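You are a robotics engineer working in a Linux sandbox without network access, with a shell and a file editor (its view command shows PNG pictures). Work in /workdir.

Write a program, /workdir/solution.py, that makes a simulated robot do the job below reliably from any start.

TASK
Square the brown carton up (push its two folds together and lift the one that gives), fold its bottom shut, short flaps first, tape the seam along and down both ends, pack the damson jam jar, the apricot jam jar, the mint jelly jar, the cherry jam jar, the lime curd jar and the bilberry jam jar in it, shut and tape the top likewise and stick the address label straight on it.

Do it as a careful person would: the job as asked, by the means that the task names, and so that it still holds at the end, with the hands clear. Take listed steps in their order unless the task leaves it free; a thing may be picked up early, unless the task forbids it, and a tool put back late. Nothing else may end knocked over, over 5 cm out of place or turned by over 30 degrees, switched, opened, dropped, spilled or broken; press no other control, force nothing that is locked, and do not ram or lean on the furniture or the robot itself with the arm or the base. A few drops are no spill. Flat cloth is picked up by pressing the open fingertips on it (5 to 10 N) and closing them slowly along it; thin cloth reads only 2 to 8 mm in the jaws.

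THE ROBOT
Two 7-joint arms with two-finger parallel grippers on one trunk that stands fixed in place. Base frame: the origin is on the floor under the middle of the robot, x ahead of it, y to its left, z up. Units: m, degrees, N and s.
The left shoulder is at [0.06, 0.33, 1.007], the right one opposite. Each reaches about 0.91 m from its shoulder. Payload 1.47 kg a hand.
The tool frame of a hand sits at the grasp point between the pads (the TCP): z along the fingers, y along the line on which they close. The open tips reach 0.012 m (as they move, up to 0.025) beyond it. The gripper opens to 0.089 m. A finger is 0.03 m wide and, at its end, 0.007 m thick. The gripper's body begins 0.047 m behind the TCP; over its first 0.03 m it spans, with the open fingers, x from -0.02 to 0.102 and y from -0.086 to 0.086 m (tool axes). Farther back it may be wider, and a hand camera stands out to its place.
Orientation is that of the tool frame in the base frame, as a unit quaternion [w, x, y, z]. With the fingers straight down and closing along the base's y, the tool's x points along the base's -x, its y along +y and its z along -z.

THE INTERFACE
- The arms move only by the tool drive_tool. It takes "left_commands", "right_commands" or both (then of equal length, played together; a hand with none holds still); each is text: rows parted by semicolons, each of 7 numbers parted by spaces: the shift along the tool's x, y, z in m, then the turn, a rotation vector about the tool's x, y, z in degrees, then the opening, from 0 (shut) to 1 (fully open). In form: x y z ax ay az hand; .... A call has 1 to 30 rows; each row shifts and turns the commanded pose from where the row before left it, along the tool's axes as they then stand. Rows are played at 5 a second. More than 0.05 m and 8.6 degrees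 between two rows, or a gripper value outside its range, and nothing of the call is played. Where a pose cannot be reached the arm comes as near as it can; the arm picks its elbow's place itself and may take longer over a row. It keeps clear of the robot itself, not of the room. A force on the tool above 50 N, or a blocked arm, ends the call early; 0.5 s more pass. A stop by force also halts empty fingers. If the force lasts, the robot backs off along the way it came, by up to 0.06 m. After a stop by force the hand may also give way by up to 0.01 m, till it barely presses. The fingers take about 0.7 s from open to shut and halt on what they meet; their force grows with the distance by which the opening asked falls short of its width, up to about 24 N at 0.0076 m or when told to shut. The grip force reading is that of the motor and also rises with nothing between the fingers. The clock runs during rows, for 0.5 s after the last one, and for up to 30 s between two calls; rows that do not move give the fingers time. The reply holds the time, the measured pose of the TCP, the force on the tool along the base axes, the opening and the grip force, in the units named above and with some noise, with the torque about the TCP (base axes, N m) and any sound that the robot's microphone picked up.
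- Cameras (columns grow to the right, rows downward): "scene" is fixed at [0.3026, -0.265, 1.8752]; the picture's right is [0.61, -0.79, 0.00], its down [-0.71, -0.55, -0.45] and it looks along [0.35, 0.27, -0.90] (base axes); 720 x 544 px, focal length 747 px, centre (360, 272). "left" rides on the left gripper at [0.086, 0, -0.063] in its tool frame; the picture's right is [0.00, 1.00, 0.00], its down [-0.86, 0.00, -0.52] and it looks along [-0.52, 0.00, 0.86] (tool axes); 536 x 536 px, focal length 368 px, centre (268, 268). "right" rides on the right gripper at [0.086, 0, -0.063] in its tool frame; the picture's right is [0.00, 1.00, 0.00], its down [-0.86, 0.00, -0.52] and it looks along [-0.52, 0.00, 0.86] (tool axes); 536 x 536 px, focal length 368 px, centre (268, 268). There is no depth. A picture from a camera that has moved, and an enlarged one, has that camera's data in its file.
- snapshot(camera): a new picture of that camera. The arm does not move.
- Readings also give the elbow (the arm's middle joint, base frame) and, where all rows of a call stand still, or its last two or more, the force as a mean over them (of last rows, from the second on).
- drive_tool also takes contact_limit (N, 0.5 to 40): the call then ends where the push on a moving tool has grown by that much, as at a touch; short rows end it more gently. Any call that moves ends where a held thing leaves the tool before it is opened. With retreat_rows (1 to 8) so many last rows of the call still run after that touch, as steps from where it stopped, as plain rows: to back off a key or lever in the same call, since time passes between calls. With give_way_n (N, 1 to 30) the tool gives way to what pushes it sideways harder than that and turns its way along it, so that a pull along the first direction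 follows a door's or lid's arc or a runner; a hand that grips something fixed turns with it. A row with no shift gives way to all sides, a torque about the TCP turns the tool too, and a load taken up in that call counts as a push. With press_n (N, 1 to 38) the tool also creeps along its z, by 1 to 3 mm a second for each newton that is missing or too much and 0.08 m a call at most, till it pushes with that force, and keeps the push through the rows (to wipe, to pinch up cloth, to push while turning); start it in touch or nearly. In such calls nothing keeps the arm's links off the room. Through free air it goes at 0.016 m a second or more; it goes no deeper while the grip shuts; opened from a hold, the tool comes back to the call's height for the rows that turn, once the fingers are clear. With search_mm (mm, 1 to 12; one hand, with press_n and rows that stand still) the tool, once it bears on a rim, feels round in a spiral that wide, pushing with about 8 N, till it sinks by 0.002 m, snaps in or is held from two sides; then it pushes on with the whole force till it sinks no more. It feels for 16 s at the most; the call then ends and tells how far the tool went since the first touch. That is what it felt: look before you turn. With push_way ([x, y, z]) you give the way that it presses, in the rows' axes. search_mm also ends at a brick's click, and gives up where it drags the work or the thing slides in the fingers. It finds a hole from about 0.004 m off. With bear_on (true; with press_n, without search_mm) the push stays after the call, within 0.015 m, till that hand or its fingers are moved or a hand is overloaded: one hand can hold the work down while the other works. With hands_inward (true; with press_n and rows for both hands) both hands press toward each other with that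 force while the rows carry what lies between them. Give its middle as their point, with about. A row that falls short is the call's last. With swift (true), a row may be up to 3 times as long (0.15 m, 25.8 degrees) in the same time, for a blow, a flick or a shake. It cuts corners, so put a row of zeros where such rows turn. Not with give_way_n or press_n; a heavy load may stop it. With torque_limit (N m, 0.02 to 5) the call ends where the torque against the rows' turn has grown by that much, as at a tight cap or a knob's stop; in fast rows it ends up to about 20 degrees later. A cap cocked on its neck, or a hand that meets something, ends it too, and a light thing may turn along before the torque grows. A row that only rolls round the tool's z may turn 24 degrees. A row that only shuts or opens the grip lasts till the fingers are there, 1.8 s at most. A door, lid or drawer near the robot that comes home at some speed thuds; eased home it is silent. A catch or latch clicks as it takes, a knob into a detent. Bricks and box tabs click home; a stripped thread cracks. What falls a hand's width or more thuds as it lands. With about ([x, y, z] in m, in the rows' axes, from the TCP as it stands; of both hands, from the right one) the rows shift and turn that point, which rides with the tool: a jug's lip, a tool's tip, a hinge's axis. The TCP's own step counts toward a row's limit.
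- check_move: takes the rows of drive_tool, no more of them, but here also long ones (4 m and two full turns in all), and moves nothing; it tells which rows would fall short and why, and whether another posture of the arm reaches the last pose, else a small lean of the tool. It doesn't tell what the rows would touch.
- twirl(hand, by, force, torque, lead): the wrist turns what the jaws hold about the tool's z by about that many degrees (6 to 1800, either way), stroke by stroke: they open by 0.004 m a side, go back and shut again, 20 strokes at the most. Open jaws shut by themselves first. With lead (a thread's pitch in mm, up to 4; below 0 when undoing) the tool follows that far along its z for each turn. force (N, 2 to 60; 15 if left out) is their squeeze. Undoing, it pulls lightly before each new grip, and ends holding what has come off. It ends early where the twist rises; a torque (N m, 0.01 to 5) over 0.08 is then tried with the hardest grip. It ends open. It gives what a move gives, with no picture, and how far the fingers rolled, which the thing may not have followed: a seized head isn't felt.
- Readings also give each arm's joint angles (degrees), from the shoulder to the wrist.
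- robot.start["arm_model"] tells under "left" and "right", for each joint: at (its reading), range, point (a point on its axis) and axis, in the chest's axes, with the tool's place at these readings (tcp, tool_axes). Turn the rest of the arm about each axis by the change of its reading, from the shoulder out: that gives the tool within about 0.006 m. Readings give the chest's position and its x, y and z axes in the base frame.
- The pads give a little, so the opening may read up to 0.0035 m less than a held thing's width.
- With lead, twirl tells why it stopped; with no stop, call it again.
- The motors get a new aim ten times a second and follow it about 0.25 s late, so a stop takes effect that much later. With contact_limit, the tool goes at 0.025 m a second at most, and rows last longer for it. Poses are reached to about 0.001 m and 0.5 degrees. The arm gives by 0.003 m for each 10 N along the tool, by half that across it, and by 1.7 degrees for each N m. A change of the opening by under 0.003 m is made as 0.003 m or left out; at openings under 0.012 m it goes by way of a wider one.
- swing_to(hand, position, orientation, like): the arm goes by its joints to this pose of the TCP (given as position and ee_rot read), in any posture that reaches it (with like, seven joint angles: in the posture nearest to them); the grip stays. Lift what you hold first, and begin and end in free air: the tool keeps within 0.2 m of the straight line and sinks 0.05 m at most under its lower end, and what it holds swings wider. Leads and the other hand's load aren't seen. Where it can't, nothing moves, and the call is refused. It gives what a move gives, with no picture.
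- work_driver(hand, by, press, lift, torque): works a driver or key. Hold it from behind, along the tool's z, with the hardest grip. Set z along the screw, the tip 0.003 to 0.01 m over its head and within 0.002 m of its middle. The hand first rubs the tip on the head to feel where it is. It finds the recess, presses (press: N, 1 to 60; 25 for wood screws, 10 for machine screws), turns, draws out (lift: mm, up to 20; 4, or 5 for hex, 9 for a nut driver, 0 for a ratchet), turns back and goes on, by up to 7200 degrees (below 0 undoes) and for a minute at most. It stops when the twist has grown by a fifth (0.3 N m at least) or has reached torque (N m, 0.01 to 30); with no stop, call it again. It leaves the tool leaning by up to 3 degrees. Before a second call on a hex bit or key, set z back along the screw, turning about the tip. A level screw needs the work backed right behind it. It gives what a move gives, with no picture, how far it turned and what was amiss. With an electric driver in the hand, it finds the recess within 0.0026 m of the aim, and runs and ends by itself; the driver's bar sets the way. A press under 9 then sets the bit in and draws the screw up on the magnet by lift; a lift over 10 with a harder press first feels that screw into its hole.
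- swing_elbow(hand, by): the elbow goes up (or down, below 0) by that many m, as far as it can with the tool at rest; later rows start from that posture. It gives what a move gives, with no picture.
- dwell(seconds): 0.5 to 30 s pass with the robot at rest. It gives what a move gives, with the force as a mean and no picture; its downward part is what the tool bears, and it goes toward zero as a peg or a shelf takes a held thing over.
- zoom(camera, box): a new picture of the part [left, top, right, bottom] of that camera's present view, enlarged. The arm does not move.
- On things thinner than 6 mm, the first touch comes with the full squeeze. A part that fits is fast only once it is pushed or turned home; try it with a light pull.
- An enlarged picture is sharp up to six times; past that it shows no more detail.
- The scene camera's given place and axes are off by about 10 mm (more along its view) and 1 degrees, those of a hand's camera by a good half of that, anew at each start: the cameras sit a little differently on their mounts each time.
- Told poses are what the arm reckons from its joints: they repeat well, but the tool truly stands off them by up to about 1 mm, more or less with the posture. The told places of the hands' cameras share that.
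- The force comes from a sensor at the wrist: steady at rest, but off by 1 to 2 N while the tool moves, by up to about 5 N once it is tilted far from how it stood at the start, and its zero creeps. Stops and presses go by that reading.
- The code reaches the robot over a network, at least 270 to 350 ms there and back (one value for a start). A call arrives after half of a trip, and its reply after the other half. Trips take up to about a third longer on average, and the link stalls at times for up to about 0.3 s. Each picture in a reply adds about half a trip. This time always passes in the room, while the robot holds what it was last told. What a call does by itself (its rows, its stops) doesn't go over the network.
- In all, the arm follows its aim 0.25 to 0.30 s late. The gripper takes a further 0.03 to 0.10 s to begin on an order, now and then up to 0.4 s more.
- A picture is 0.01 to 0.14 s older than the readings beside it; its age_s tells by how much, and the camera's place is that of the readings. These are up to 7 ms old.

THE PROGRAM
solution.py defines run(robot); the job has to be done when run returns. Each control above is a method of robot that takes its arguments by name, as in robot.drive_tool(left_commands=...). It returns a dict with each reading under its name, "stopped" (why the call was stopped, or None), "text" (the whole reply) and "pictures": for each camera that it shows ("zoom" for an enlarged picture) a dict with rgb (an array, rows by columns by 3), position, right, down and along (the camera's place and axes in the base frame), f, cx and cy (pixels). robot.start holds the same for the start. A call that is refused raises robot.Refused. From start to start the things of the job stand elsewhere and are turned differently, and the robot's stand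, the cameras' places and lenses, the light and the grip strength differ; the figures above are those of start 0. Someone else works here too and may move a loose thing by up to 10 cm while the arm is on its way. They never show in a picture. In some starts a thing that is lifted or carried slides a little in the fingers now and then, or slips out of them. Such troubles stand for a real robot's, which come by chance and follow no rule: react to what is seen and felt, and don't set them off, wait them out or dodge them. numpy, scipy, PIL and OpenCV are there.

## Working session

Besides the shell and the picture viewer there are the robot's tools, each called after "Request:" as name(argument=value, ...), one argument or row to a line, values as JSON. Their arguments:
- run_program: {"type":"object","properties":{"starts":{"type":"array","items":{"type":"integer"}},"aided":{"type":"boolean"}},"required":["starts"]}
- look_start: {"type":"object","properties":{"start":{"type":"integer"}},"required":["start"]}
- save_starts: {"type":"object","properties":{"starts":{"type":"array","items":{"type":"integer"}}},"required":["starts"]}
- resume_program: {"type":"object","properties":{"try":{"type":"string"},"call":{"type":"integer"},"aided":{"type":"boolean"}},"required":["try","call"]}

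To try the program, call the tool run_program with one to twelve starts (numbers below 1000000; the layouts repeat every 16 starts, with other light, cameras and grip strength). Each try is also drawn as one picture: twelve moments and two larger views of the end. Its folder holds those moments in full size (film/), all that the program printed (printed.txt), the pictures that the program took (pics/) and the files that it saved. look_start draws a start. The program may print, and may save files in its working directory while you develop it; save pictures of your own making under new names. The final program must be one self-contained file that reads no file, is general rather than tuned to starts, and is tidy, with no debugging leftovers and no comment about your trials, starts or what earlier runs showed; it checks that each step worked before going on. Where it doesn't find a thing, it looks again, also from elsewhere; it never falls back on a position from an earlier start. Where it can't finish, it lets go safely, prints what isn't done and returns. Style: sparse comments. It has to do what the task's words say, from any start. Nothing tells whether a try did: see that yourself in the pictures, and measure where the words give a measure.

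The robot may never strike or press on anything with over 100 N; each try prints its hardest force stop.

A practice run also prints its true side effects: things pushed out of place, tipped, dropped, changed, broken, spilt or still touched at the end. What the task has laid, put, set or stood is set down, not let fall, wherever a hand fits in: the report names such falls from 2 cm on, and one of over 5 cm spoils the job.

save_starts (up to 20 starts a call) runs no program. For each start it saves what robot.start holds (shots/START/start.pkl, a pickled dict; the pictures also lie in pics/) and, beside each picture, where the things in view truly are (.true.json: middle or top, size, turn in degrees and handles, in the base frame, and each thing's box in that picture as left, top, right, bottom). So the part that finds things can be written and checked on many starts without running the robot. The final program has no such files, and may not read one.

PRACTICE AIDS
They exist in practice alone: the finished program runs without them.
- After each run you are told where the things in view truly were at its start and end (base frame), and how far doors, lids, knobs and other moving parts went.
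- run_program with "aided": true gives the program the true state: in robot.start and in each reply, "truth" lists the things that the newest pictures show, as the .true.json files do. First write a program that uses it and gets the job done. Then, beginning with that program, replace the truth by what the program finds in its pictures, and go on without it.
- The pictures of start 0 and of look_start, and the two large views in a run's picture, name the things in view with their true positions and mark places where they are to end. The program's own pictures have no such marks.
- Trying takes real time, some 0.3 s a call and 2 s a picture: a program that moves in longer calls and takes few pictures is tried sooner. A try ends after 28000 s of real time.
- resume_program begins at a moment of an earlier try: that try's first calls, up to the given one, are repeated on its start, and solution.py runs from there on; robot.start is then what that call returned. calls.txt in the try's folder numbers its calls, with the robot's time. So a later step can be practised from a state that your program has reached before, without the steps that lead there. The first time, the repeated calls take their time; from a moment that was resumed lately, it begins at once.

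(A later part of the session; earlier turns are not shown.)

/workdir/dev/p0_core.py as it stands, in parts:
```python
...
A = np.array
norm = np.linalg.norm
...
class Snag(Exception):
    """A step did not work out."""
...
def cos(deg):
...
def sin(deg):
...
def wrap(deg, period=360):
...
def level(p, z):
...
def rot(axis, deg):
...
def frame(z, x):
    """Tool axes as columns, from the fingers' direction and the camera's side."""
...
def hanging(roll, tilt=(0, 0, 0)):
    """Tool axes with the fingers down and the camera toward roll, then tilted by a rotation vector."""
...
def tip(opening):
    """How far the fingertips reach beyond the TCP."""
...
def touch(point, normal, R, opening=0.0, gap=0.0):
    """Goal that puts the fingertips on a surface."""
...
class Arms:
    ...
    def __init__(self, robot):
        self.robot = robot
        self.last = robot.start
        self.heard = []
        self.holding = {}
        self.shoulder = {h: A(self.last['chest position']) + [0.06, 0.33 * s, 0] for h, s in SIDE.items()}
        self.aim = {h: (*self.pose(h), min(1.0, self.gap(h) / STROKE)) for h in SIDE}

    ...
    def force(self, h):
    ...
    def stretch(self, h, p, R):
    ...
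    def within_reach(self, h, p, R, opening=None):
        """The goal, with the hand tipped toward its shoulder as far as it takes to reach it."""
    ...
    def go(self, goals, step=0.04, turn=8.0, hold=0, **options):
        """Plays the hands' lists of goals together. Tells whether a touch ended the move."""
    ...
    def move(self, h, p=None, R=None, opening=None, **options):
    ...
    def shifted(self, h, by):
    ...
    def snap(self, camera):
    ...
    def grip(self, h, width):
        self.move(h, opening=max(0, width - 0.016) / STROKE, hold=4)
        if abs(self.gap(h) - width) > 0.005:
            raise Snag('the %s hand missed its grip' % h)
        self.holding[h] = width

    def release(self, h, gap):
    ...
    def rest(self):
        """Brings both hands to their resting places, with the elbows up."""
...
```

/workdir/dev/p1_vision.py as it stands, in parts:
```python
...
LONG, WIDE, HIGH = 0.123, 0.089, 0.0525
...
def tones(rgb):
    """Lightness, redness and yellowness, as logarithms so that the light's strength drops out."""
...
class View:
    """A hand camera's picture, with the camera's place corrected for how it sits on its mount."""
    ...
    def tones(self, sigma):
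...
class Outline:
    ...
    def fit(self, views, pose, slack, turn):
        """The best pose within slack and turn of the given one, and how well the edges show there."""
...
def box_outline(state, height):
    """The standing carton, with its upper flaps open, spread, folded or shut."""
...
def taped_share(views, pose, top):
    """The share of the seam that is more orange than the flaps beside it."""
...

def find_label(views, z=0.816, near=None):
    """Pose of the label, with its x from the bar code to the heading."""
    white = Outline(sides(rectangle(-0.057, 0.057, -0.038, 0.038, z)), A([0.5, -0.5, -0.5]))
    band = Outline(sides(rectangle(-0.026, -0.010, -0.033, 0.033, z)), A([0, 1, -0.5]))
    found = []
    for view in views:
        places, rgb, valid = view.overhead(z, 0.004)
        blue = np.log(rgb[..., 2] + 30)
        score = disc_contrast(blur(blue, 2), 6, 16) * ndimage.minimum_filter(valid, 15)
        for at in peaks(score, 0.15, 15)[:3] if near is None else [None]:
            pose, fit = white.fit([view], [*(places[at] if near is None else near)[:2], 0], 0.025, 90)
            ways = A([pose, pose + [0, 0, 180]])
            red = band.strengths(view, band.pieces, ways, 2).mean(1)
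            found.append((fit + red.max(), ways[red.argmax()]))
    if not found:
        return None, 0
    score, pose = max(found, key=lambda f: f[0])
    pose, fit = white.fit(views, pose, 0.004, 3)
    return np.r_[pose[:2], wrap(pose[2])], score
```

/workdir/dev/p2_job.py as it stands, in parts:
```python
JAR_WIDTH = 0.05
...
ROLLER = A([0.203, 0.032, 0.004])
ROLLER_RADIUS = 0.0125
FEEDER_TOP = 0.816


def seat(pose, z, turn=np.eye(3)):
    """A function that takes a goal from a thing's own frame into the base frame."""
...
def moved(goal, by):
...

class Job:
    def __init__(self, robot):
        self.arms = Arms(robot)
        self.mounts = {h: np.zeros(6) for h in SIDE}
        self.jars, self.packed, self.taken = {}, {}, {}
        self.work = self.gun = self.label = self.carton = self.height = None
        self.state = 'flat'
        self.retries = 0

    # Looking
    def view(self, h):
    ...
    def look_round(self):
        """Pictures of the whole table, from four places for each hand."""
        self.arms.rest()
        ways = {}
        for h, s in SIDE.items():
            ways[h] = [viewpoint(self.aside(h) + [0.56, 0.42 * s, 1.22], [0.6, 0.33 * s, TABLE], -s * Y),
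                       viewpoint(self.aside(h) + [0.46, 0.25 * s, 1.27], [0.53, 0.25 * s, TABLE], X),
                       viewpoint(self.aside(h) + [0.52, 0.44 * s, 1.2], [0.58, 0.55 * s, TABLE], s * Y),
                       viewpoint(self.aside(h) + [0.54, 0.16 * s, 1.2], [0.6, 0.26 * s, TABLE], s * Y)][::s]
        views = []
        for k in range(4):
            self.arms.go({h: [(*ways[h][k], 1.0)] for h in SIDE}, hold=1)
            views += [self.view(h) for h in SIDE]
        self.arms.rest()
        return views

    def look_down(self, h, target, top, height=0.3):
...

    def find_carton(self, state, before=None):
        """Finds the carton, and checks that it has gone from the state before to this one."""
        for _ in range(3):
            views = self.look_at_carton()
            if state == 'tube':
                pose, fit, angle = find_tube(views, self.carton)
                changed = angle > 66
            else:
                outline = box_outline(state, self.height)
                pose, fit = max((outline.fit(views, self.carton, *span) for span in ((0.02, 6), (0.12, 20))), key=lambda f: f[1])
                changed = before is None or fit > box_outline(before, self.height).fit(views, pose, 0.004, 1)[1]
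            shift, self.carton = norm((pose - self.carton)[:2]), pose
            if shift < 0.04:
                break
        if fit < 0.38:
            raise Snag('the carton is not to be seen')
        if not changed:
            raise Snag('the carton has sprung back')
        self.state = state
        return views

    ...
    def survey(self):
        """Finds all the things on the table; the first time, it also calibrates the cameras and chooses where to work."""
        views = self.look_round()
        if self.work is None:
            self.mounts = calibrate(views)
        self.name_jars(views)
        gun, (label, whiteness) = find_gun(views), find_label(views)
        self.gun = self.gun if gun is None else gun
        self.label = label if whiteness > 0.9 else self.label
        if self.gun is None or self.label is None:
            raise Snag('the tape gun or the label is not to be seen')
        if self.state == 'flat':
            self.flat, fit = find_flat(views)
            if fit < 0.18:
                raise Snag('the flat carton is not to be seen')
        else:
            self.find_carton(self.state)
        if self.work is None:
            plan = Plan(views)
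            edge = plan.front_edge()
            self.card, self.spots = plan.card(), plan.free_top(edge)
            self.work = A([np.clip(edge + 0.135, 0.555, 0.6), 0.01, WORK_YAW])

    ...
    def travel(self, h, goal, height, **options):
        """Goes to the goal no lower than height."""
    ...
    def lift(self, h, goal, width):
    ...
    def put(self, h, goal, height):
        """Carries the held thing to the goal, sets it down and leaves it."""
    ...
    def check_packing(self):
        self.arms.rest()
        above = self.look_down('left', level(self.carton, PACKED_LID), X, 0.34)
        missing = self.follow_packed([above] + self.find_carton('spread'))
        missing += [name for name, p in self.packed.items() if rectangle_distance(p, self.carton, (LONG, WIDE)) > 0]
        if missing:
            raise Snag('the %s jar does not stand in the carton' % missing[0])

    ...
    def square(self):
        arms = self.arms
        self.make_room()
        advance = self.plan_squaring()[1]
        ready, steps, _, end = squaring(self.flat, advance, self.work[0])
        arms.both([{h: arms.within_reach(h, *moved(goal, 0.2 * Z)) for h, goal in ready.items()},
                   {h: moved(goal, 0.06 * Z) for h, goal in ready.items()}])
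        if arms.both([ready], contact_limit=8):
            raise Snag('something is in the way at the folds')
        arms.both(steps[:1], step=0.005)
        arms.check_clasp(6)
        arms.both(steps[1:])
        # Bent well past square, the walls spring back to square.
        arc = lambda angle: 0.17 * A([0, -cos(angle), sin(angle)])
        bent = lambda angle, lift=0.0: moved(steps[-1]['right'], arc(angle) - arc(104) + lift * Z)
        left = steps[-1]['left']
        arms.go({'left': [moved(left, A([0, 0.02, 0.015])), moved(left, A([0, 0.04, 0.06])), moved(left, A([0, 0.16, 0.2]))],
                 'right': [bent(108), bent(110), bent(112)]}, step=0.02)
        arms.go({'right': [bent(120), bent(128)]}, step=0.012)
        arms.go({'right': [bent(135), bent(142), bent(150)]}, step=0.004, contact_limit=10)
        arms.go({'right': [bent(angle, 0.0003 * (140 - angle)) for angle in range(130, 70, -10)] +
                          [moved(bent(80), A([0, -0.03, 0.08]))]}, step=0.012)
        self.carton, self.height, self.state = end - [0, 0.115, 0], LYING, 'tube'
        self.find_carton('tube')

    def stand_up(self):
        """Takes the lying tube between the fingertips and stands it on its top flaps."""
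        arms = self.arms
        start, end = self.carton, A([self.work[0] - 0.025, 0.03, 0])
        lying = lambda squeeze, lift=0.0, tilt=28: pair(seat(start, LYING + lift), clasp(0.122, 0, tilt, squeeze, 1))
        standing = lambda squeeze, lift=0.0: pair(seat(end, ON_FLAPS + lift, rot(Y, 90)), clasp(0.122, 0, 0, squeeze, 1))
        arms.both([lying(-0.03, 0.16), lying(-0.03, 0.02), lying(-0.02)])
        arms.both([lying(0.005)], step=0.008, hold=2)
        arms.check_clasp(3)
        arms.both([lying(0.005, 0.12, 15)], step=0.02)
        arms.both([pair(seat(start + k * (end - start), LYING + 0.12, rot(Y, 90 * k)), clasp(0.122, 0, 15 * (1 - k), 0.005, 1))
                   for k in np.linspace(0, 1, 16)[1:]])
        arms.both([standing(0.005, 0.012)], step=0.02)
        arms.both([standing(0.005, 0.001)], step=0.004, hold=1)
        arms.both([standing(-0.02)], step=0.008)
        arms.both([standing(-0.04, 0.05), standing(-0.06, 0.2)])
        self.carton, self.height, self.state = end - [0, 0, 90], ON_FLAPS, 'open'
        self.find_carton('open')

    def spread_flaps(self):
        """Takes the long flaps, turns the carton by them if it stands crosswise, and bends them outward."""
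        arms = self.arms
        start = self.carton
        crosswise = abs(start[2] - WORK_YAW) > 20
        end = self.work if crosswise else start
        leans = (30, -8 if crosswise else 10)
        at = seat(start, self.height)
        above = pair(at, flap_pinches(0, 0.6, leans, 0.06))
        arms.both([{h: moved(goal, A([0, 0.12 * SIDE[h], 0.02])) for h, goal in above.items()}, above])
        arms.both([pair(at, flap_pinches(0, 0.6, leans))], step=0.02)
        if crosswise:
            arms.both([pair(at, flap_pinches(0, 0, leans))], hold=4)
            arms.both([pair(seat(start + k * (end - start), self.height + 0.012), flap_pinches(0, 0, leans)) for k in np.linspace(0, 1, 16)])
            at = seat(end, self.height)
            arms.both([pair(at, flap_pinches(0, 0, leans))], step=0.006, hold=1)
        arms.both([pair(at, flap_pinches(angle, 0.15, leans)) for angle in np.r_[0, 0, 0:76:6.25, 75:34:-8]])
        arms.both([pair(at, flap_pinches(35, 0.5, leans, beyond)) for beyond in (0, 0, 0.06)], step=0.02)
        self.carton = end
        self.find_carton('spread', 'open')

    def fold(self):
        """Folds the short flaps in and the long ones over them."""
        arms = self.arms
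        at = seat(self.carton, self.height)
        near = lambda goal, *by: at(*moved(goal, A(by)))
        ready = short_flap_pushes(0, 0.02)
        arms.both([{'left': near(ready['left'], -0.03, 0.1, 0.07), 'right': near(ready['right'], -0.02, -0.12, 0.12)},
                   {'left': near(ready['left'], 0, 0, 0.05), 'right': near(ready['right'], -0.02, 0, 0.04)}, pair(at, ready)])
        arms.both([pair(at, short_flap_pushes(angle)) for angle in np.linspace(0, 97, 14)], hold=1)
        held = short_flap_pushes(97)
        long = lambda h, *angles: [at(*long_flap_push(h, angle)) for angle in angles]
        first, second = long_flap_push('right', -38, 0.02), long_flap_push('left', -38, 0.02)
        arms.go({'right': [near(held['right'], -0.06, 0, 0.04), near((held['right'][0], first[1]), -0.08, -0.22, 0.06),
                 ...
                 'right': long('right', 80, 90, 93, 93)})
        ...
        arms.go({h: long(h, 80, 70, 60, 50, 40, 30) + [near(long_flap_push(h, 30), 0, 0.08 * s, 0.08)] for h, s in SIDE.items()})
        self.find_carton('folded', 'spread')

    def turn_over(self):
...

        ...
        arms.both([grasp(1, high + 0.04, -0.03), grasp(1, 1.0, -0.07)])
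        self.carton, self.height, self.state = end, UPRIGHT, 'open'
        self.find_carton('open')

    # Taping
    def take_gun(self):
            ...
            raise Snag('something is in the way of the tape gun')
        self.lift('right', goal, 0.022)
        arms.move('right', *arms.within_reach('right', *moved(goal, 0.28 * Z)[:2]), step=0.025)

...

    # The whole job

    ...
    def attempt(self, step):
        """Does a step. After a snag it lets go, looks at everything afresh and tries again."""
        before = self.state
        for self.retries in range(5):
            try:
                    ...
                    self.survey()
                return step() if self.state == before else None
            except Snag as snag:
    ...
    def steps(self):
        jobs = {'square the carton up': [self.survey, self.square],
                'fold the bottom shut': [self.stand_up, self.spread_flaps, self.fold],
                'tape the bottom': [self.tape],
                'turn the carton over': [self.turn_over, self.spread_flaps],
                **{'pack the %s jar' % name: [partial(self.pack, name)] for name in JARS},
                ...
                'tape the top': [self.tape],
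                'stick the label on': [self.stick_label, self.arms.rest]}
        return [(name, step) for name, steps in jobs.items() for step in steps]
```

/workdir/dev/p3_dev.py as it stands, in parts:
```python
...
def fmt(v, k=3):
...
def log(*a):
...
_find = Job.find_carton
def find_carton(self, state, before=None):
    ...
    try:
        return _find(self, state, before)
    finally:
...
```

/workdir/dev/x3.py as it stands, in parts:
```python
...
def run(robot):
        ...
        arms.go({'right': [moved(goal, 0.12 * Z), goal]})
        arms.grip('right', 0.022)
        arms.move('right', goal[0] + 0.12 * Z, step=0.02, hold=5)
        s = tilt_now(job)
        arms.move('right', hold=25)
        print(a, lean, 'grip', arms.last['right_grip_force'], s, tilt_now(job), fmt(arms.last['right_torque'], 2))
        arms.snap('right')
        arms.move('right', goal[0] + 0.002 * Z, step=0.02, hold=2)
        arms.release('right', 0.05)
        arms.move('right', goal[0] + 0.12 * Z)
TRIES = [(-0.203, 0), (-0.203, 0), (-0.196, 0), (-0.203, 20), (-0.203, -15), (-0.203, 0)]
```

View /workdir/tmp/a.png

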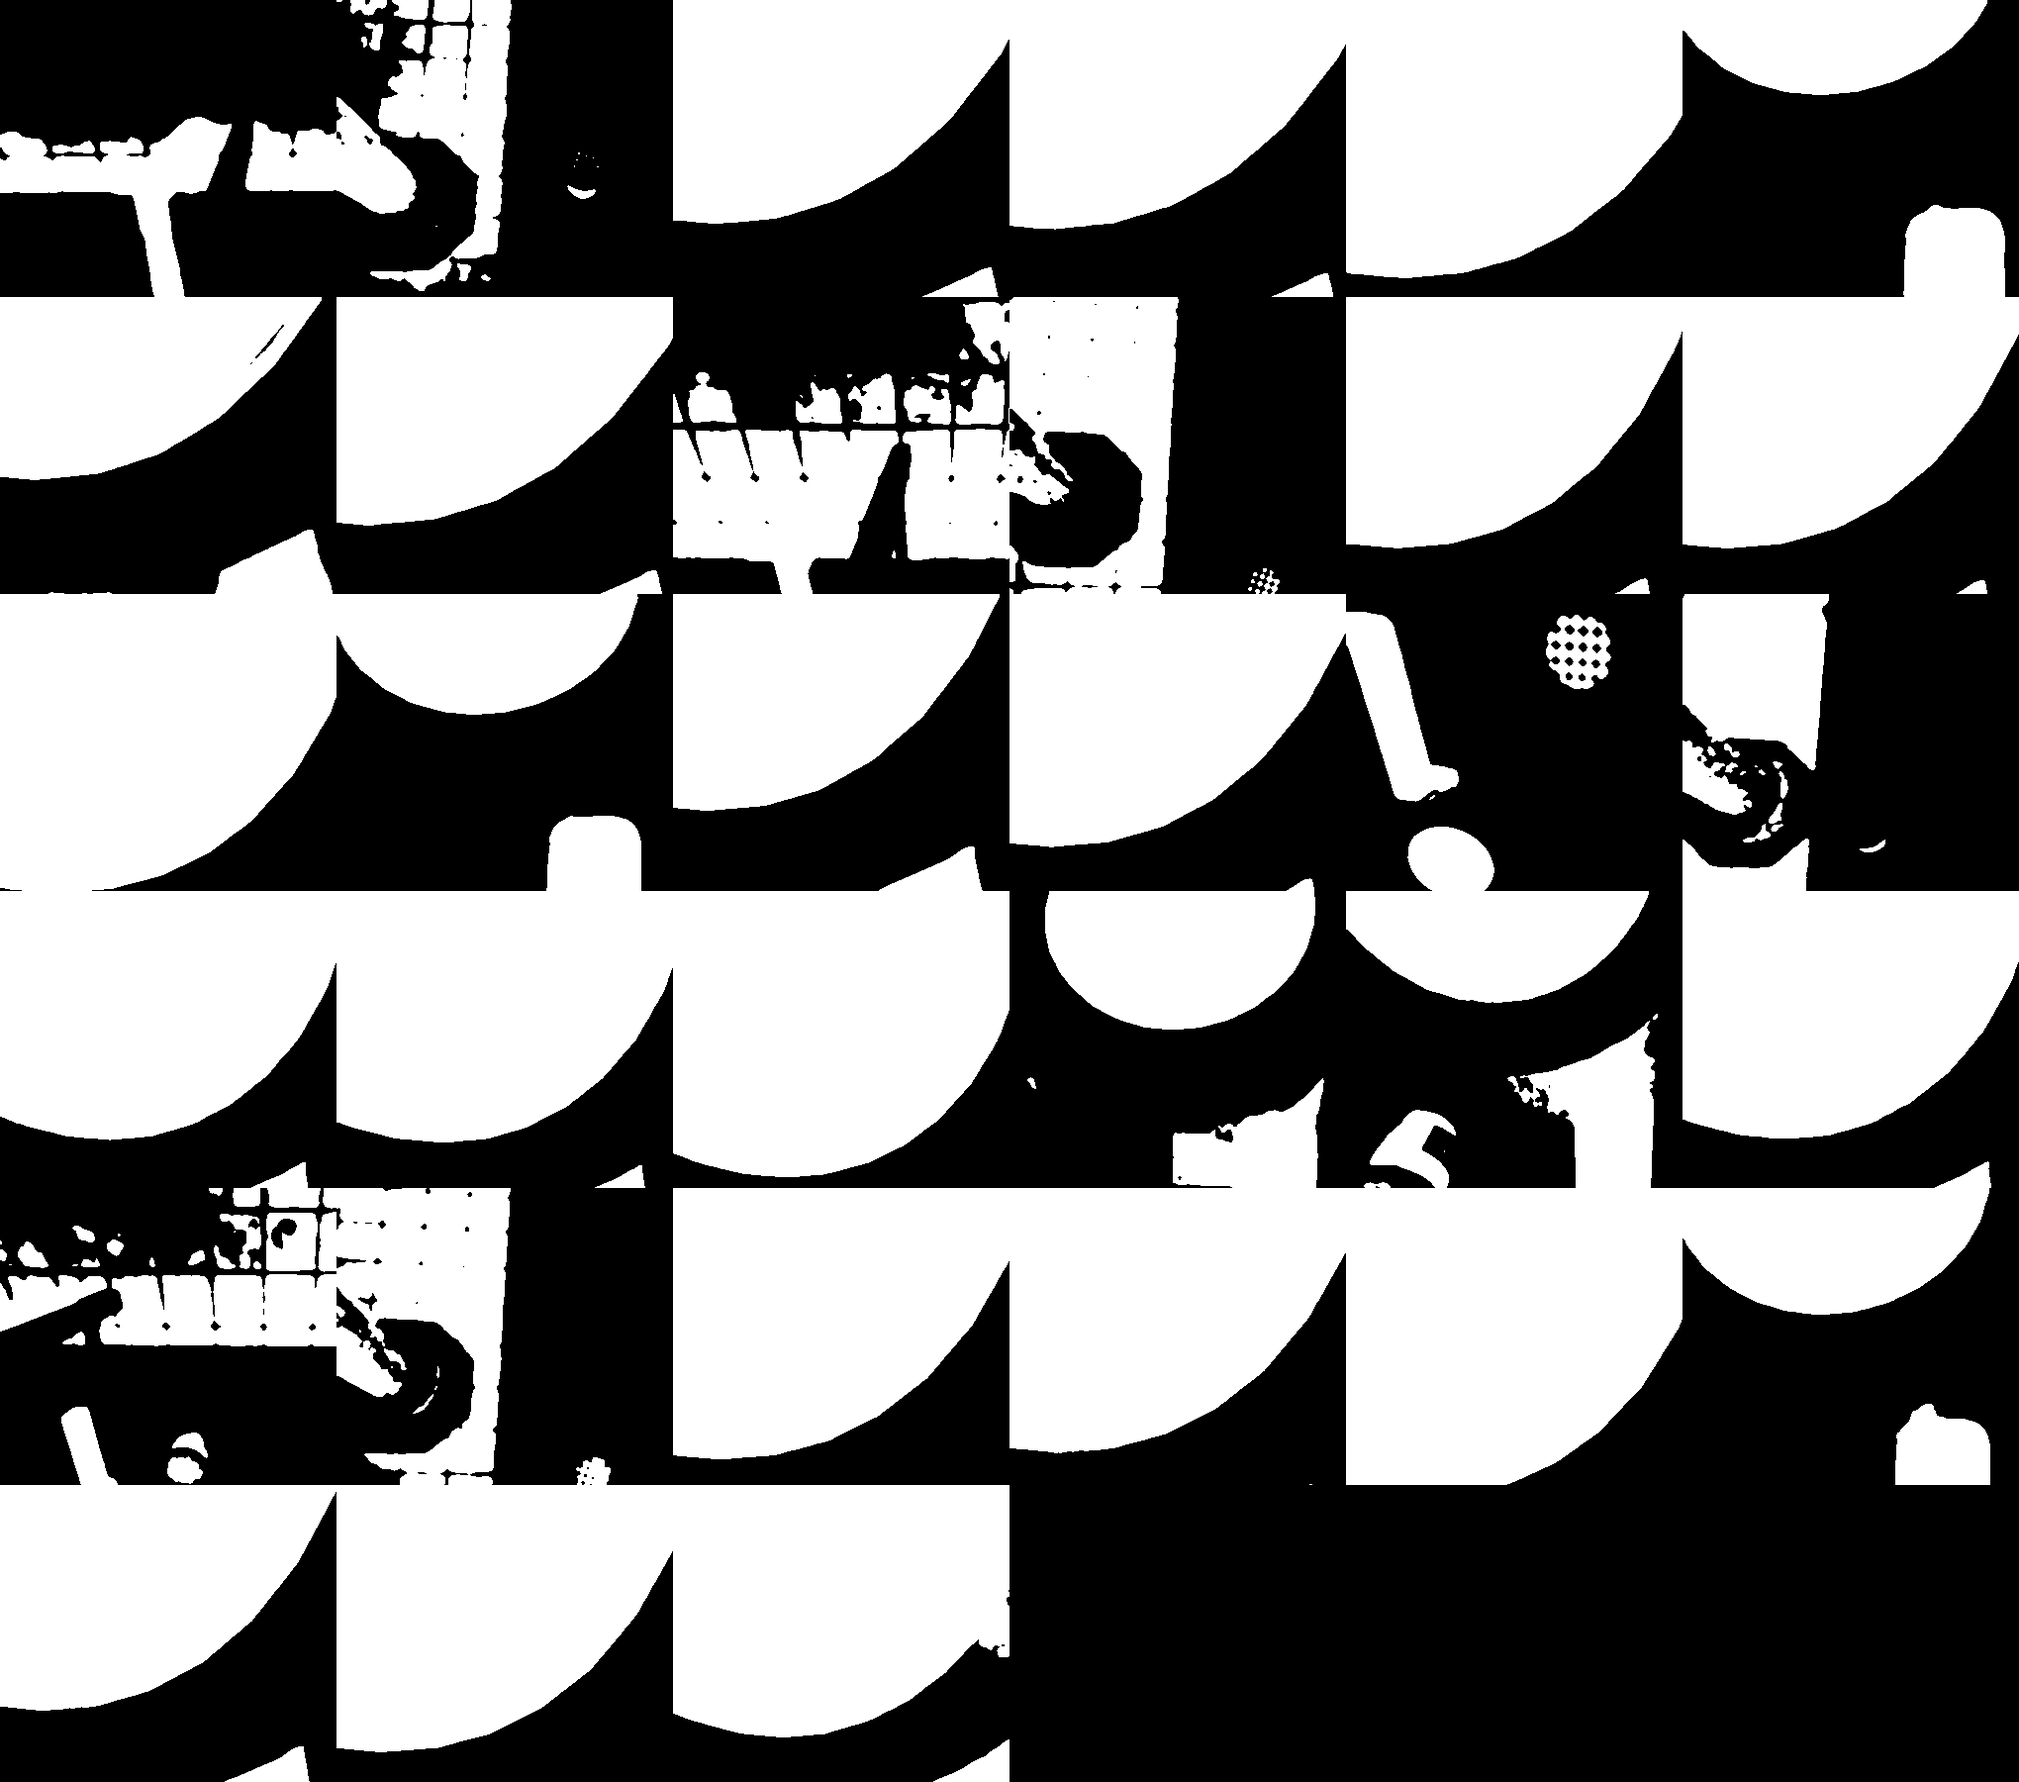

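```bash
cd /workdir
python3 - <<'EOF'
import re
p='/workdir/dev/p1_vision.py'
s=open(p).read()
s=s.replace('''def find_label(views''','''def hub_patch(view):
    """Where the red hub of the held tape gun shows in the hand's picture."""
    return view.tones(2)[:290, :320] @ [0, 1, -1] > 0.3


def find_label(views''')
open(p,'w').write(s)

p='/workdir/dev/p2_job.py'
s=open(p).read()

# roller class
s=s.replace('''class Job:
    def __init__''','''class Roller:
    """Leads the tape gun's roller round the carton. A step is a place (u, z) on its outline,
    the way the outline faces there (0 at the far end, 90 on top) and the gun's tilt."""

    def __init__(self, arms, carton, height):
        self.arms, self.at, self.axes = arms, seat(carton, height), rot(Z, carton[2])
        self.offset, self.idle = np.zeros(3), np.zeros(3)
        self.step = LONG, 0, 0, 8

    def goal(self, u, z, facing, tilt, push=0.0, gap=0.0):
        """The hand's goal for a step, allowing for how the arm gives under the push."""
        normal = A([cos(facing), 0, sin(facing)])
        R = frame(Y, A([sin(tilt), 0, -cos(tilt)]))
        give = push * (0.00065 * normal + 0.00135 * (normal @ R[:, 1]) * R[:, 1])
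        return self.at(A([u, 0, z]) + (ROLLER_RADIUS + gap) * normal - give + self.offset - R @ ROLLER, R)

    def come(self):
        over = self.goal(LONG, 0.1, 0, 12, gap=0.02)
        self.arms.go({'right': [self.arms.within_reach('right', *goal[:2]) for goal in (moved(over, A([-0.05, -0.2, 0.02])), over)]}, hold=1)

    def roll(self, *steps, push=6.0):
        """Rolls through the steps, then corrects the way by the push that is felt. Tells that push."""
        self.step = _, _, facing, tilt = steps[-1]
        self.arms.go({'right': [self.goal(*step, push) for step in steps]}, step=0.008, turn=4, hold=2)
        normal = A([cos(facing), 0, sin(facing)])
        felt = (self.arms.force('right') - self.idle) @ self.axes @ normal
        self.offset += normal * np.clip(felt - push, -5, 5) * (0.00065 + 0.00135 * cos(facing - tilt) ** 2) * 0.8
        return felt

    def bear(self, step, push):
        """Feels for an end wall till the roller pushes on it."""
        for _ in range(5):
            if self.roll(step, push=push) > 0.8 * push:
                return
        if abs(self.offset[0]) > 0.012:
            raise Snag('the roller does not meet the end wall')

    def climb(self):
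        """Sticks the tape to the far end and takes it up onto the top."""
        self.arms.move('right', *self.goal(LONG, TAIL, 0, 8, gap=0.018), hold=3)
        self.idle = self.arms.force('right')
        self.arms.heard.clear()
        self.roll((LONG, TAIL, 0, 6), push=1.5)
        self.bear((LONG, TAIL, 0, 6), 6)
        self.roll((LONG, 0.025, 0, 6))
        if 'rip' not in self.arms.heard:
            raise Snag('the tape does not stick')
        self.roll(*[(LONG, HIGH, facing, 6) for facing in (0, 30, 60, 90)], (0.105, HIGH, 90, 6))
        self.roll((0.06, HIGH, 90, 10))

    def descend(self):
        """Takes the tape down the near end, and tips the gun till its blade cuts."""
        # A hard push would lock the roller on the corner, so it goes round lightly.
        corner = [(-0.118, HIGH, 90, 63, 5), (-0.12, HIGH, 115, 65, 4), (-LONG, 0.049, 145, 67, 2.5),
                  (-LONG, 0.049, 175, 68, 1), (-LONG, 0.042, 180, 68, 1)]
        self.arms.go({'right': [self.goal(*step) for step in corner]}, step=0.008, turn=4)
        self.bear((-LONG, 0.042, 180, 68), 5)
        self.roll((-LONG, 0.025, 180, 68), push=5)
        self.roll((-LONG, TAIL, 180, 68), push=5)
        self.arms.heard.clear()
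        for z, tilt, push in ((TAIL, 45, 1), (TAIL, 36, 1), (TAIL, 31, 1), (0.008, 30, 3), (0.012, 28, 5)):
            self.step = -LONG, z, 180, tilt
            self.arms.move('right', *self.goal(*self.step, push), turn=5, hold=1)
            if 'snap' in self.arms.heard:
                return
        raise Snag('the tape is not cut')

    def leave(self):
        u, _, facing, tilt = self.step
        away = self.goal(u, 0.13, facing, tilt, gap=0.03)
        way = self.goal(*self.step, gap=0.025), away, moved(away, A([-0.8 * u, -0.25, 0]))
        self.arms.go({'right': [self.arms.within_reach('right', *goal[:2]) for goal in way]})


class Job:
    def __init__''')
s=s.replace('''ROLLER_RADIUS = 0.0125
''','''ROLLER_RADIUS = 0.0125
TAIL = 0.005
''')

a=s.index("        self.lift('right', goal, 0.022)")
b=s.index("    # The whole job")
s=s[:a]+'''        arms.grip('right', 0.022)
        self.taken['right'] = goal[:2]
        hub = hub_patch(self.view('right'))
        if not 0.5 < hub.mean() < 0.93:
            raise Snag('the tape gun is held in the wrong place')
        arms.go({'right': [moved(goal, 0.07 * Z)[:2], arms.within_reach('right', *moved(goal, 0.28 * Z)[:2])]}, step=0.02)
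        return hub

    def check_gun(self, hub):
        if np.mean(hub ^ hub_patch(self.view('right'))) > 0.1:
            raise Snag('the tape gun has slid in the fingers')

    def tape(self):
        """The left hand holds the flaps down while the right one rolls the tape up the far end, along and down."""
        arms = self.arms
        arms.rest()
        hub = self.take_gun()
        self.check_gun(hub)
        roller = Roller(arms, self.carton, self.height)
        front, side = rot(Y, -35) @ hanging(0), rot(X, -35) @ hanging(-90)
        hold = lambda u, R, opening, gap: roller.at(*touch(A([u, 0, HIGH]), Z, R, opening, gap))
        aside = 0.15 * roller.axes[:, 1]
        arms.move('left', *hold(-0.06, front, 1, 0.11))
        arms.go({'left': [hold(-0.06, front, o, gap) for o, gap in ((1, 0.06), (0.9, 0.03), (0.6, 0.01), (0.4, -0.006))]}, step=0.008)
        try:
            roller.come()
            self.check_gun(hub)
            roller.climb()
            self.state = 'shut'
            arms.go({'left': [hold(-0.07, front, 0.4, 0.04), moved(hold(-0.07, front, 0.5, 0.06), aside), moved(hold(0.02, side, 0.5, 0.06), aside)]})
            roller.roll((-0.02, HIGH, 90, 35))
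            roller.roll((-0.095, HIGH, 90, 57))
            arms.go({'left': [hold(0.02, side, 0.5, gap) for gap in (0.04, 0.01, 0.002, -0.007)]}, hold=1)
            roller.descend()
        finally:
            roller.leave()
        arms.go({'left': [hold(0.02, side, 0.5, 0.02), moved(hold(0.02, side, 0.5, 0.12), aside)]})
        self.put('right', self.taken['right'], 1.05)
        arms.rest()
        if taped_share(self.find_carton('shut'), self.carton, self.height + HIGH) < 0.9:
            raise Snag('the tape does not cover the seam')

    # The label

    def on_label(self, along, normal=Z, lift=0.0):
        """The place on the carton's top that lies so far along the label from its far end."""
        return A([0.04 - along, 0.04, HIGH + lift])

    def thumb(self, along, gap):
        return seat(self.carton, self.height)(*touch(LABEL_END - along * X, Z, rot(X, 20) @ hanging(0), 0, gap))

    def lay_label(self):
        """Takes the label by its overhanging third and lays it on the carton, far end first."""
        arms = self.arms
        seen, whiteness = find_label([self.look_down('left', level(self.label, FEEDER_TOP), X, 0.26)])
        if whiteness < 0.9:
            raise Snag('the label is not where it was')
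        self.label = seen
        tab = rot(Y, 32)

        def pinch(hinge, swing, opening=None):
            """The hand on the label's near third, whose crease lies at hinge."""
            R = tab @ rot(Z, swing) @ frame(X, Y)
            return hinge - 0.021 * tab[:, 0] - tip(0) * R[:, 2], R, opening
        feeder, crease = seat(self.label, FEEDER_TOP), -0.019 * X
        peeling = [crease + [-0.02, 0, 0.02], crease + [-0.07, 0, 0.05], crease + [-0.07, 0, 0.17]]
        for swing in (0, 20, -20, 40, -40, 55):
            way = [feeder(*pinch(hinge, swing)) for hinge in [crease - 0.05 * X] + peeling]
            if min(norm(arms.stretch('left', *goal[:2])) for goal in way) > 0.25:
                break
        self.travel('left', feeder(*pinch(crease + [-0.05, 0, 0.01], swing, 0.6)), 0.93)
        arms.move('left', *feeder(*pinch(crease, swing)), step=0.01)
        arms.move('left', opening=0, hold=4)
        arms.go({'left': way[1:]}, step=0.012)
        at = seat(self.carton, self.height)
        laying = lambda angle, lift=0.0: at(*pinch(LABEL_END + 0.076 * A([-cos(angle), 0, sin(angle)]) + lift * Z, swing))
        self.travel('left', laying(63, 0.025), 1.0, hold=2)
        arms.go({'left': [laying(63, -0.002)] + [laying(angle) for angle in range(58, 0, -7)]}, step=0.008, hold=1)
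        self.travel('right', moved(self.thumb(0.02, 0.04), -0.1 * Y), 0.95)
        arms.go({'right': [self.thumb(0.02, gap) for gap in (0.03, 0.008, -0.003)]}, hold=1)
        arms.move('left', opening=0.14, hold=3)
        end, back = arms.aim['left'][0], -rot(Z, self.carton[2]) @ tab[:, 0]
        arms.move('left', end + 0.03 * back, step=0.005)
        arms.go({'left': [(end + 0.06 * back,), (end + 0.06 * back + [0.04, 0.2, 0.1], hanging(90))]})

    def seen_label(self):
        """The label's pose, if it lies on the carton."""
        middle = seat(self.carton, self.height)(LABEL_END - 0.057 * X, np.eye(3))[0]
        seen, whiteness = find_label([self.look_down('left', middle, X)], middle[2], middle)
        return seen if whiteness > 0.9 else None

    def stick_label(self):
        arms = self.arms
        laid = self.retries and self.seen_label() is not None
        arms.rest()
        if not laid:
            self.lay_label()
        for along in (0.057, 0.095) + (0.02,) * bool(laid):
            arms.go({'right': [arms.shifted('right', 0.03 * Z)] + [self.thumb(along, gap) for gap in (0.03, 0.015, 0.005, -0.003)]}, hold=2)
        arms.move('right', *arms.shifted('right', 0.08 * Z))
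        arms.rest()
        seen = self.seen_label()
        if seen is None or abs(wrap(seen[2] - self.carton[2], 180)) > 8:
            raise Snag('the label does not lie straight on the carton')

'''+s[b:]
s=s.replace('''    def on_label(self, along, normal=Z, lift=0.0):
        """The place on the carton's top that lies so far along the label from its far end."""
        return A([0.04 - along, 0.04, HIGH + lift])

    def thumb(self, along, gap):
''','''    def thumb(self, along, gap):
        """The shut right hand on the label, so far from its far end."""
''')
s=s.replace('''FEEDER_TOP = 0.816
''','''FEEDER_TOP = 0.816
LABEL_END = A([0.04, 0.04, HIGH])
''')
open(p,'w').write(s)
EOF
grep -n "self.lift\|def lift" dev/p2_job.py
```

```text
399:        self.lift(h, goal, JAR_WIDTH)
402:    def lift(self, h, goal, width):
```

```bash
cd /workdir; python3 - <<'EOF'
p='/workdir/dev/p2_job.py'
s=open(p).read()
def rep(a,b,n=1):
    global s
    assert s.count(a)>=1, a
    if n==1: assert s.count(a)==1, a
    s=s.replace(a,b)
rep('''        self.lift(h, goal, JAR_WIDTH)
        return h, lean

    def lift(self, h, goal, width):
        self.arms.grip(h, width)
        self.taken[h] = goal[:2]
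        self.arms.move(h, goal[0] + 0.07 * Z, step=0.02)
''','''        arms.grip(h, JAR_WIDTH)
        arms.move(h, goal[0] + 0.07 * Z, step=0.02)
        return h, lean
''')
rep("        self.taken['right'] = goal[:2]\n","")
rep("self.taken[","arms.taken[",0)
rep("self.jars, self.packed, self.taken = {}, {}, {}","self.jars, self.packed = {}, {}")
rep("        self.step = LONG, 0, 0, 8\n","        self.step = LONG, 0.1, 0, 12\n")
rep("over = self.goal(LONG, 0.1, 0, 12, gap=0.02)","over = self.goal(*self.step, gap=0.02)")
rep('''        seen, whiteness = find_label([self.look_down('left', middle, X)], middle[2], middle)
        return seen if whiteness > 0.9 else None
''','''        self.arms.rest()
        seen, whiteness = find_label([self.look_down('left', middle, X)], middle[2], middle)
        self.arms.rest()
        return seen if whiteness > 0.9 else None
''')
rep('''        laid = self.retries and self.seen_label() is not None
        arms.rest()
        if not laid:
''','''        laid = self.retries and self.seen_label() is not None
        if not laid:
''')
rep('''        arms = self.arms
        seen, whiteness = find_label([self.look_down('left', level(self.label''','''        arms = self.arms
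        arms.rest()
        seen, whiteness = find_label([self.look_down('left', level(self.label''')
rep('''0.08 * Z))
        arms.rest()
        seen = self.seen_label()''','''0.08 * Z))
        seen = self.seen_label()''')
rep('''LYING, 'tube'
        self.find_carton('tube')
''','''LYING, 'tube'
''')
rep('''ON_FLAPS, 'open'
        self.find_carton('open')
''','''ON_FLAPS, 'open'
''')
rep('''UPRIGHT, 'open'
        self.find_carton('open')
''','''UPRIGHT, 'open'
''')
rep('''        before = self.state
        for self.retries''','''        for self.retries''')
rep("return step() if self.state == before else None","return step()")
rep("[self.survey, self.square]","[self.survey, self.square, self.find_carton]")
rep("[self.stand_up, self.spread_flaps, self.fold]","[self.stand_up, self.find_carton, self.spread_flaps, self.fold]")
rep("[self.turn_over, self.spread_flaps]","[self.turn_over, self.find_carton, self.spread_flaps]")
rep("[self.stick_label, self.arms.rest]","[self.stick_label]")
rep('''    def find_carton(self, state, before=None):
        """Finds the carton, and checks that it has gone from the state before to this one."""
''','''    def find_carton(self, state=None):
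        """Finds the carton, and checks that it has come into the state, if one is given."""
        state = state or self.state
''')
rep("changed = before is None or fit > box_outline(before, self.height).fit(views, pose, 0.004, 1)[1]","changed = state == self.state or fit > box_outline(self.state, self.height).fit(views, pose, 0.004, 1)[1]")
rep("self.find_carton(self.state)","self.find_carton()")
rep("self.find_carton('spread', 'open')","self.find_carton('spread')")
rep("self.find_carton('folded', 'spread')","self.find_carton('folded')")
rep("[above] + self.find_carton('spread')","[above] + self.find_carton()")
rep("self.find_carton('shut')","self.find_carton()")
open(p,'w').write(s)
p='/workdir/dev/p0_core.py'
s=open(p).read()
rep("self.holding = {}\n","self.holding, self.taken = {}, {}\n")
rep("        self.holding[h] = width\n","        self.holding[h], self.taken[h] = width, self.aim[h][:2]\n")
open(p,'w').write(s)
p='/workdir/dev/p3_dev.py'
s=open(p).read()
rep("def find_carton(self, state, before=None):\n","def find_carton(self, state=None):\n    state = state or self.state\n")
rep("return _find(self, state, before)","return _find(self, state)")
rep("#EXTRA","""_cg = Job.check_gun
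def check_gun(self, hub):
    now = hub_patch(self.view('right')); log('HUB %.3f %.3f %.3f' % (hub.mean(), now.mean(), (hub ^ now).mean()))
    if np.mean(hub ^ now) > 0.1: raise Snag('the tape gun has slid in the fingers')
Job.check_gun = check_gun
_lv = Roller.leave
def leave(self):
    _lv(self); log('OFFSET', fmt(1000 * self.offset, 1), self.step, 'HUBEND %.3f' % hub_patch(View(self.arms.snap('right'), 'right', 0.022, np.zeros(6))).mean())
Roller.leave = leave
#EXTRA""")
open(p,'w').write(s)
EOF
grep -h "taped_share" runs/04[234]*/log.txt | tr '\n' ' '; echo; grep -h "^CARTON" runs/04[34]*/log.txt | awk '{print $2, $(NF-2), $(NF-1), $NF}' | sort | awk '{printf "%s ", $0; if (NR%6==0) print ""}' | head -30; grep -h "VISION find_label\|VISION find_tube" runs/04[34]*/log.txt | awk '{print $2,$(NF-1),$NF}' | tr '\n' ' ' | sed 's/find_//g' | cut -c1-1800
```

```text
VISION taped_share 1.0 VISION taped_share 1.0 VISION taped_share 1.0 VISION taped_share 1.0 VISION taped_share 1.0 VISION taped_share 1.0 VISION taped_share 1.0 VISION taped_share 1.0 VISION taped_share 1.0 VISION taped_share 1.0 VISION taped_share 1.0 VISION taped_share 1.0 VISION taped_share 1.0 VISION taped_share 1.0 
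folded -1.1 1.6 0.7 folded -1.2 -2.8 -0.3 folded -1.2 2.5 0.6 folded -1.3 4.7 0.9 folded -1.6 0.7 1.7 folded -2.2 3.5 1.4 
folded -2.7 4.4 0.8 folded -3.5 2.9 -1.1 folded -3.7 0.7 1.4 folded -3.9 -0.1 1.5 folded -4.8 1.2 1.4 folded -4.9 0.7 1.0 
folded 0.0 0.0 0.0 folded 0.0 3.7 0.2 folded 0.8 1.2 -0.2 folded 1.2 1.0 0.1 folded 1.7 2.9 0.3 folded 2.0 2.7 0.3 
folded 2.1 -1.8 -1.6 folded 2.3 3.2 -0.4 folded 348.1 275.4 8.6 folded 471.4 108.5 -4.9 folded 471.4 108.5 -4.9 folded 471.4 108.5 -4.9 
open -0.1 -1.6 -0.3 open -0.3 0.2 0.5 open -0.9 0.3 0.2 open 0.0 0.0 0.0 open 0.4 -2.2 -0.6 open 0.5 -0.8 0.0 
open 0.6 0.3 0.5 open 0.7 -0.2 -0.3 open 0.7 -2.3 -0.8 open 0.7 -3.3 -0.1 open 0.8 1.7 -0.3 open 1.0 -2.2 0.1 
open 2.1 -2.2 0.4 open 2.5 -1.8 -0.5 open 2.6 0.5 -0.8 open 4.1 -0.8 -0.4 shut -0.4 0.5 -0.4 shut -0.6 -0.1 -0.4 
shut -0.7 0.9 1.4 shut -1.5 0.8 1.0 shut -2.8 -0.6 -1.3 shut -3.5 -1.7 1.0 shut -3.7 -1.5 -0.1 shut -5.8 -0.3 0.5 
shut 0.0 0.0 0.0 shut 0.3 0.5 -0.1 shut 0.8 -1.2 -0.7 shut 0.9 -2.1 -0.3 shut 1.3 -1.3 -0.1 shut 1.4 -1.5 -1.2 
shut 1.7 -1.3 -1.2 shut 2.0 -1.7 -1.0 shut 2.1 -1.8 -1.2 shut 2.6 -1.9 0.2 spread 0.8 -0.6 -0.7 spread 1.4 1.9 -0.3 
spread 1.6 -3.0 -0.3 spread 1.6 0.0 -0.1 spread 1.8 0.1 -0.9 spread 1.9 -0.5 -1.5 spread 2.1 0.7 -0.1 spread 2.2 -2.8 -0.8 
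spread 2.3 -0.3 -1.0 spread 2.4 0.2 -0.7 spread 2.5 -2.4 -1.0 spread 2.7 -1.7 -0.4 spread 3.1 -2.2 -1.4 spread 3.1 1.0 0.4 
spread 3.2 -1.8 -1.3 spread 3.4 -2.0 -1.3 spread 3.5 -3.1 -1.1 spread 3.6 -1.5 -0.3 spread 3.6 -2.5 -0.5 spread 4.3 -0.8 -0.8 
spread 4.3 -1.2 -0.7 spread 4.8 -0.8 -0.8 spread 5.0 -0.5 -2.8 spread 5.2 -1.2 -0.8 tube -0.0 -18.3 -0.9 tube -0.4 -13.6 0.1 
tube -0.6 -19.8 -0.1 tube -4.0 -13.7 1.3 tube 0.0 -18.7 0.1 tube 0.0 0.0 0.0 tube 0.3 -13.6 0.7 tube 0.4 -14.3 0.2 
tube 2.7 -21.7 1.2 label 7.076 1.525] label 7.12 1.526] tube 5.249e-01 8.400e+01] label 6.969 1.069] label -14.917 1.315] label 1.53 ] label 29.51 1.492] label 29.402 1.491] tube 80. ] label 29.621 1.051] label -15.895 1.234] label 0.289 1.459] label 0.111 1.417] label 1.42 ] tube 84. ] label -1.558 1.069] label -15.277 1.091] label -16.532 1.404] label 1.4 ] label -16.395 1.421] tube 5.908e-01 8.000e+01] label 0.97 ] label -15.64 1.183] label 0.604 1.476] label 0.278 1.473] label 0.693 1.485] label 0.445 1.504] tube 5.267e-01 8.000e+01] label 0.548 1.472] label 0.519 1.486] label 0.493 1.468] label 0.582 1.475] label 1.224 1.463] label 1.298 1.457] tube 5.400e-01 8.000e+01] label 1.443 1.197] label -14.628 1.354] label 12.028 1.436] label 12.102 1.433] tube 80. ] label 12.139 1.425] label 11.943 1.439] label 12.028 1.436] label 12.176 1.434] label -0.148 1.528] label 1.52 ] tube 5.666e-01 8.400e+01] label -0.074 1.173] label -9.847 1.176] label -1.770e+02 6.308e-01] label -13.71 1.194] label 1.347e+02 4.158e-01] label -14.397 1.282] label -1.047e+02 3.732e-01] label -11.852 1.159] label -1.052e+02 3.075e-01] label -23.947 1.504] label -23.873 1.493] tube 5.669e-01 8.000e+01] label -23.77 1.497] label 1.16 ] label -15.136 1.269] 
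```

```bash
cd /workdir; fs=""; for d in runs/043_start3[245] runs/044_start{49,53,55,56}; do n=$(awk '/STEP 17/{f=1} f&&/snaps/{print substr($1,2); exit}' $d/log.txt); fs="$fs $d/pics/$(printf %03d $n)_left.png"; awk '/STEP 17/{f=1} f&&/VISION find_label/{print; exit}' $d/log.txt; done; python3 dev/sheet.py tmp/a.png 4 400 $fs; echo $fs
```

```text
VISION find_label [0.659 0.42  6.969 1.069]
VISION find_label [ 0.683  0.279 29.621  1.051]
VISION find_label [ 0.568  0.236 -1.558  1.069]
VISION find_label [  0.53    0.307 -17.626   0.97 ]
VISION find_label [0.507 0.408 1.443 1.197]
VISION find_label [ 0.631  0.385 -0.074  1.173]
VISION find_label [  0.6     0.35  -23.947   1.16 ]
runs/043_start32/pics/331_left.png runs/043_start34/pics/355_left.png runs/043_start35/pics/332_left.png runs/044_start49/pics/350_left.png runs/044_start53/pics/318_left.png runs/044_start55/pics/318_left.png runs/044_start56/pics/323_left.pngTraceback (most recent call last):
  File "/workdir/dev/sheet.py", line 6, in <module>
    ims = [Image.open(f).convert('RGB') for f in fs]
           ~~~~~~~~~~^^^
    fp = builtins.open(filename, "rb")
FileNotFoundError: [Errno 2] No such file or directory: 'runs/043_start32/pics/331_left.png'
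```

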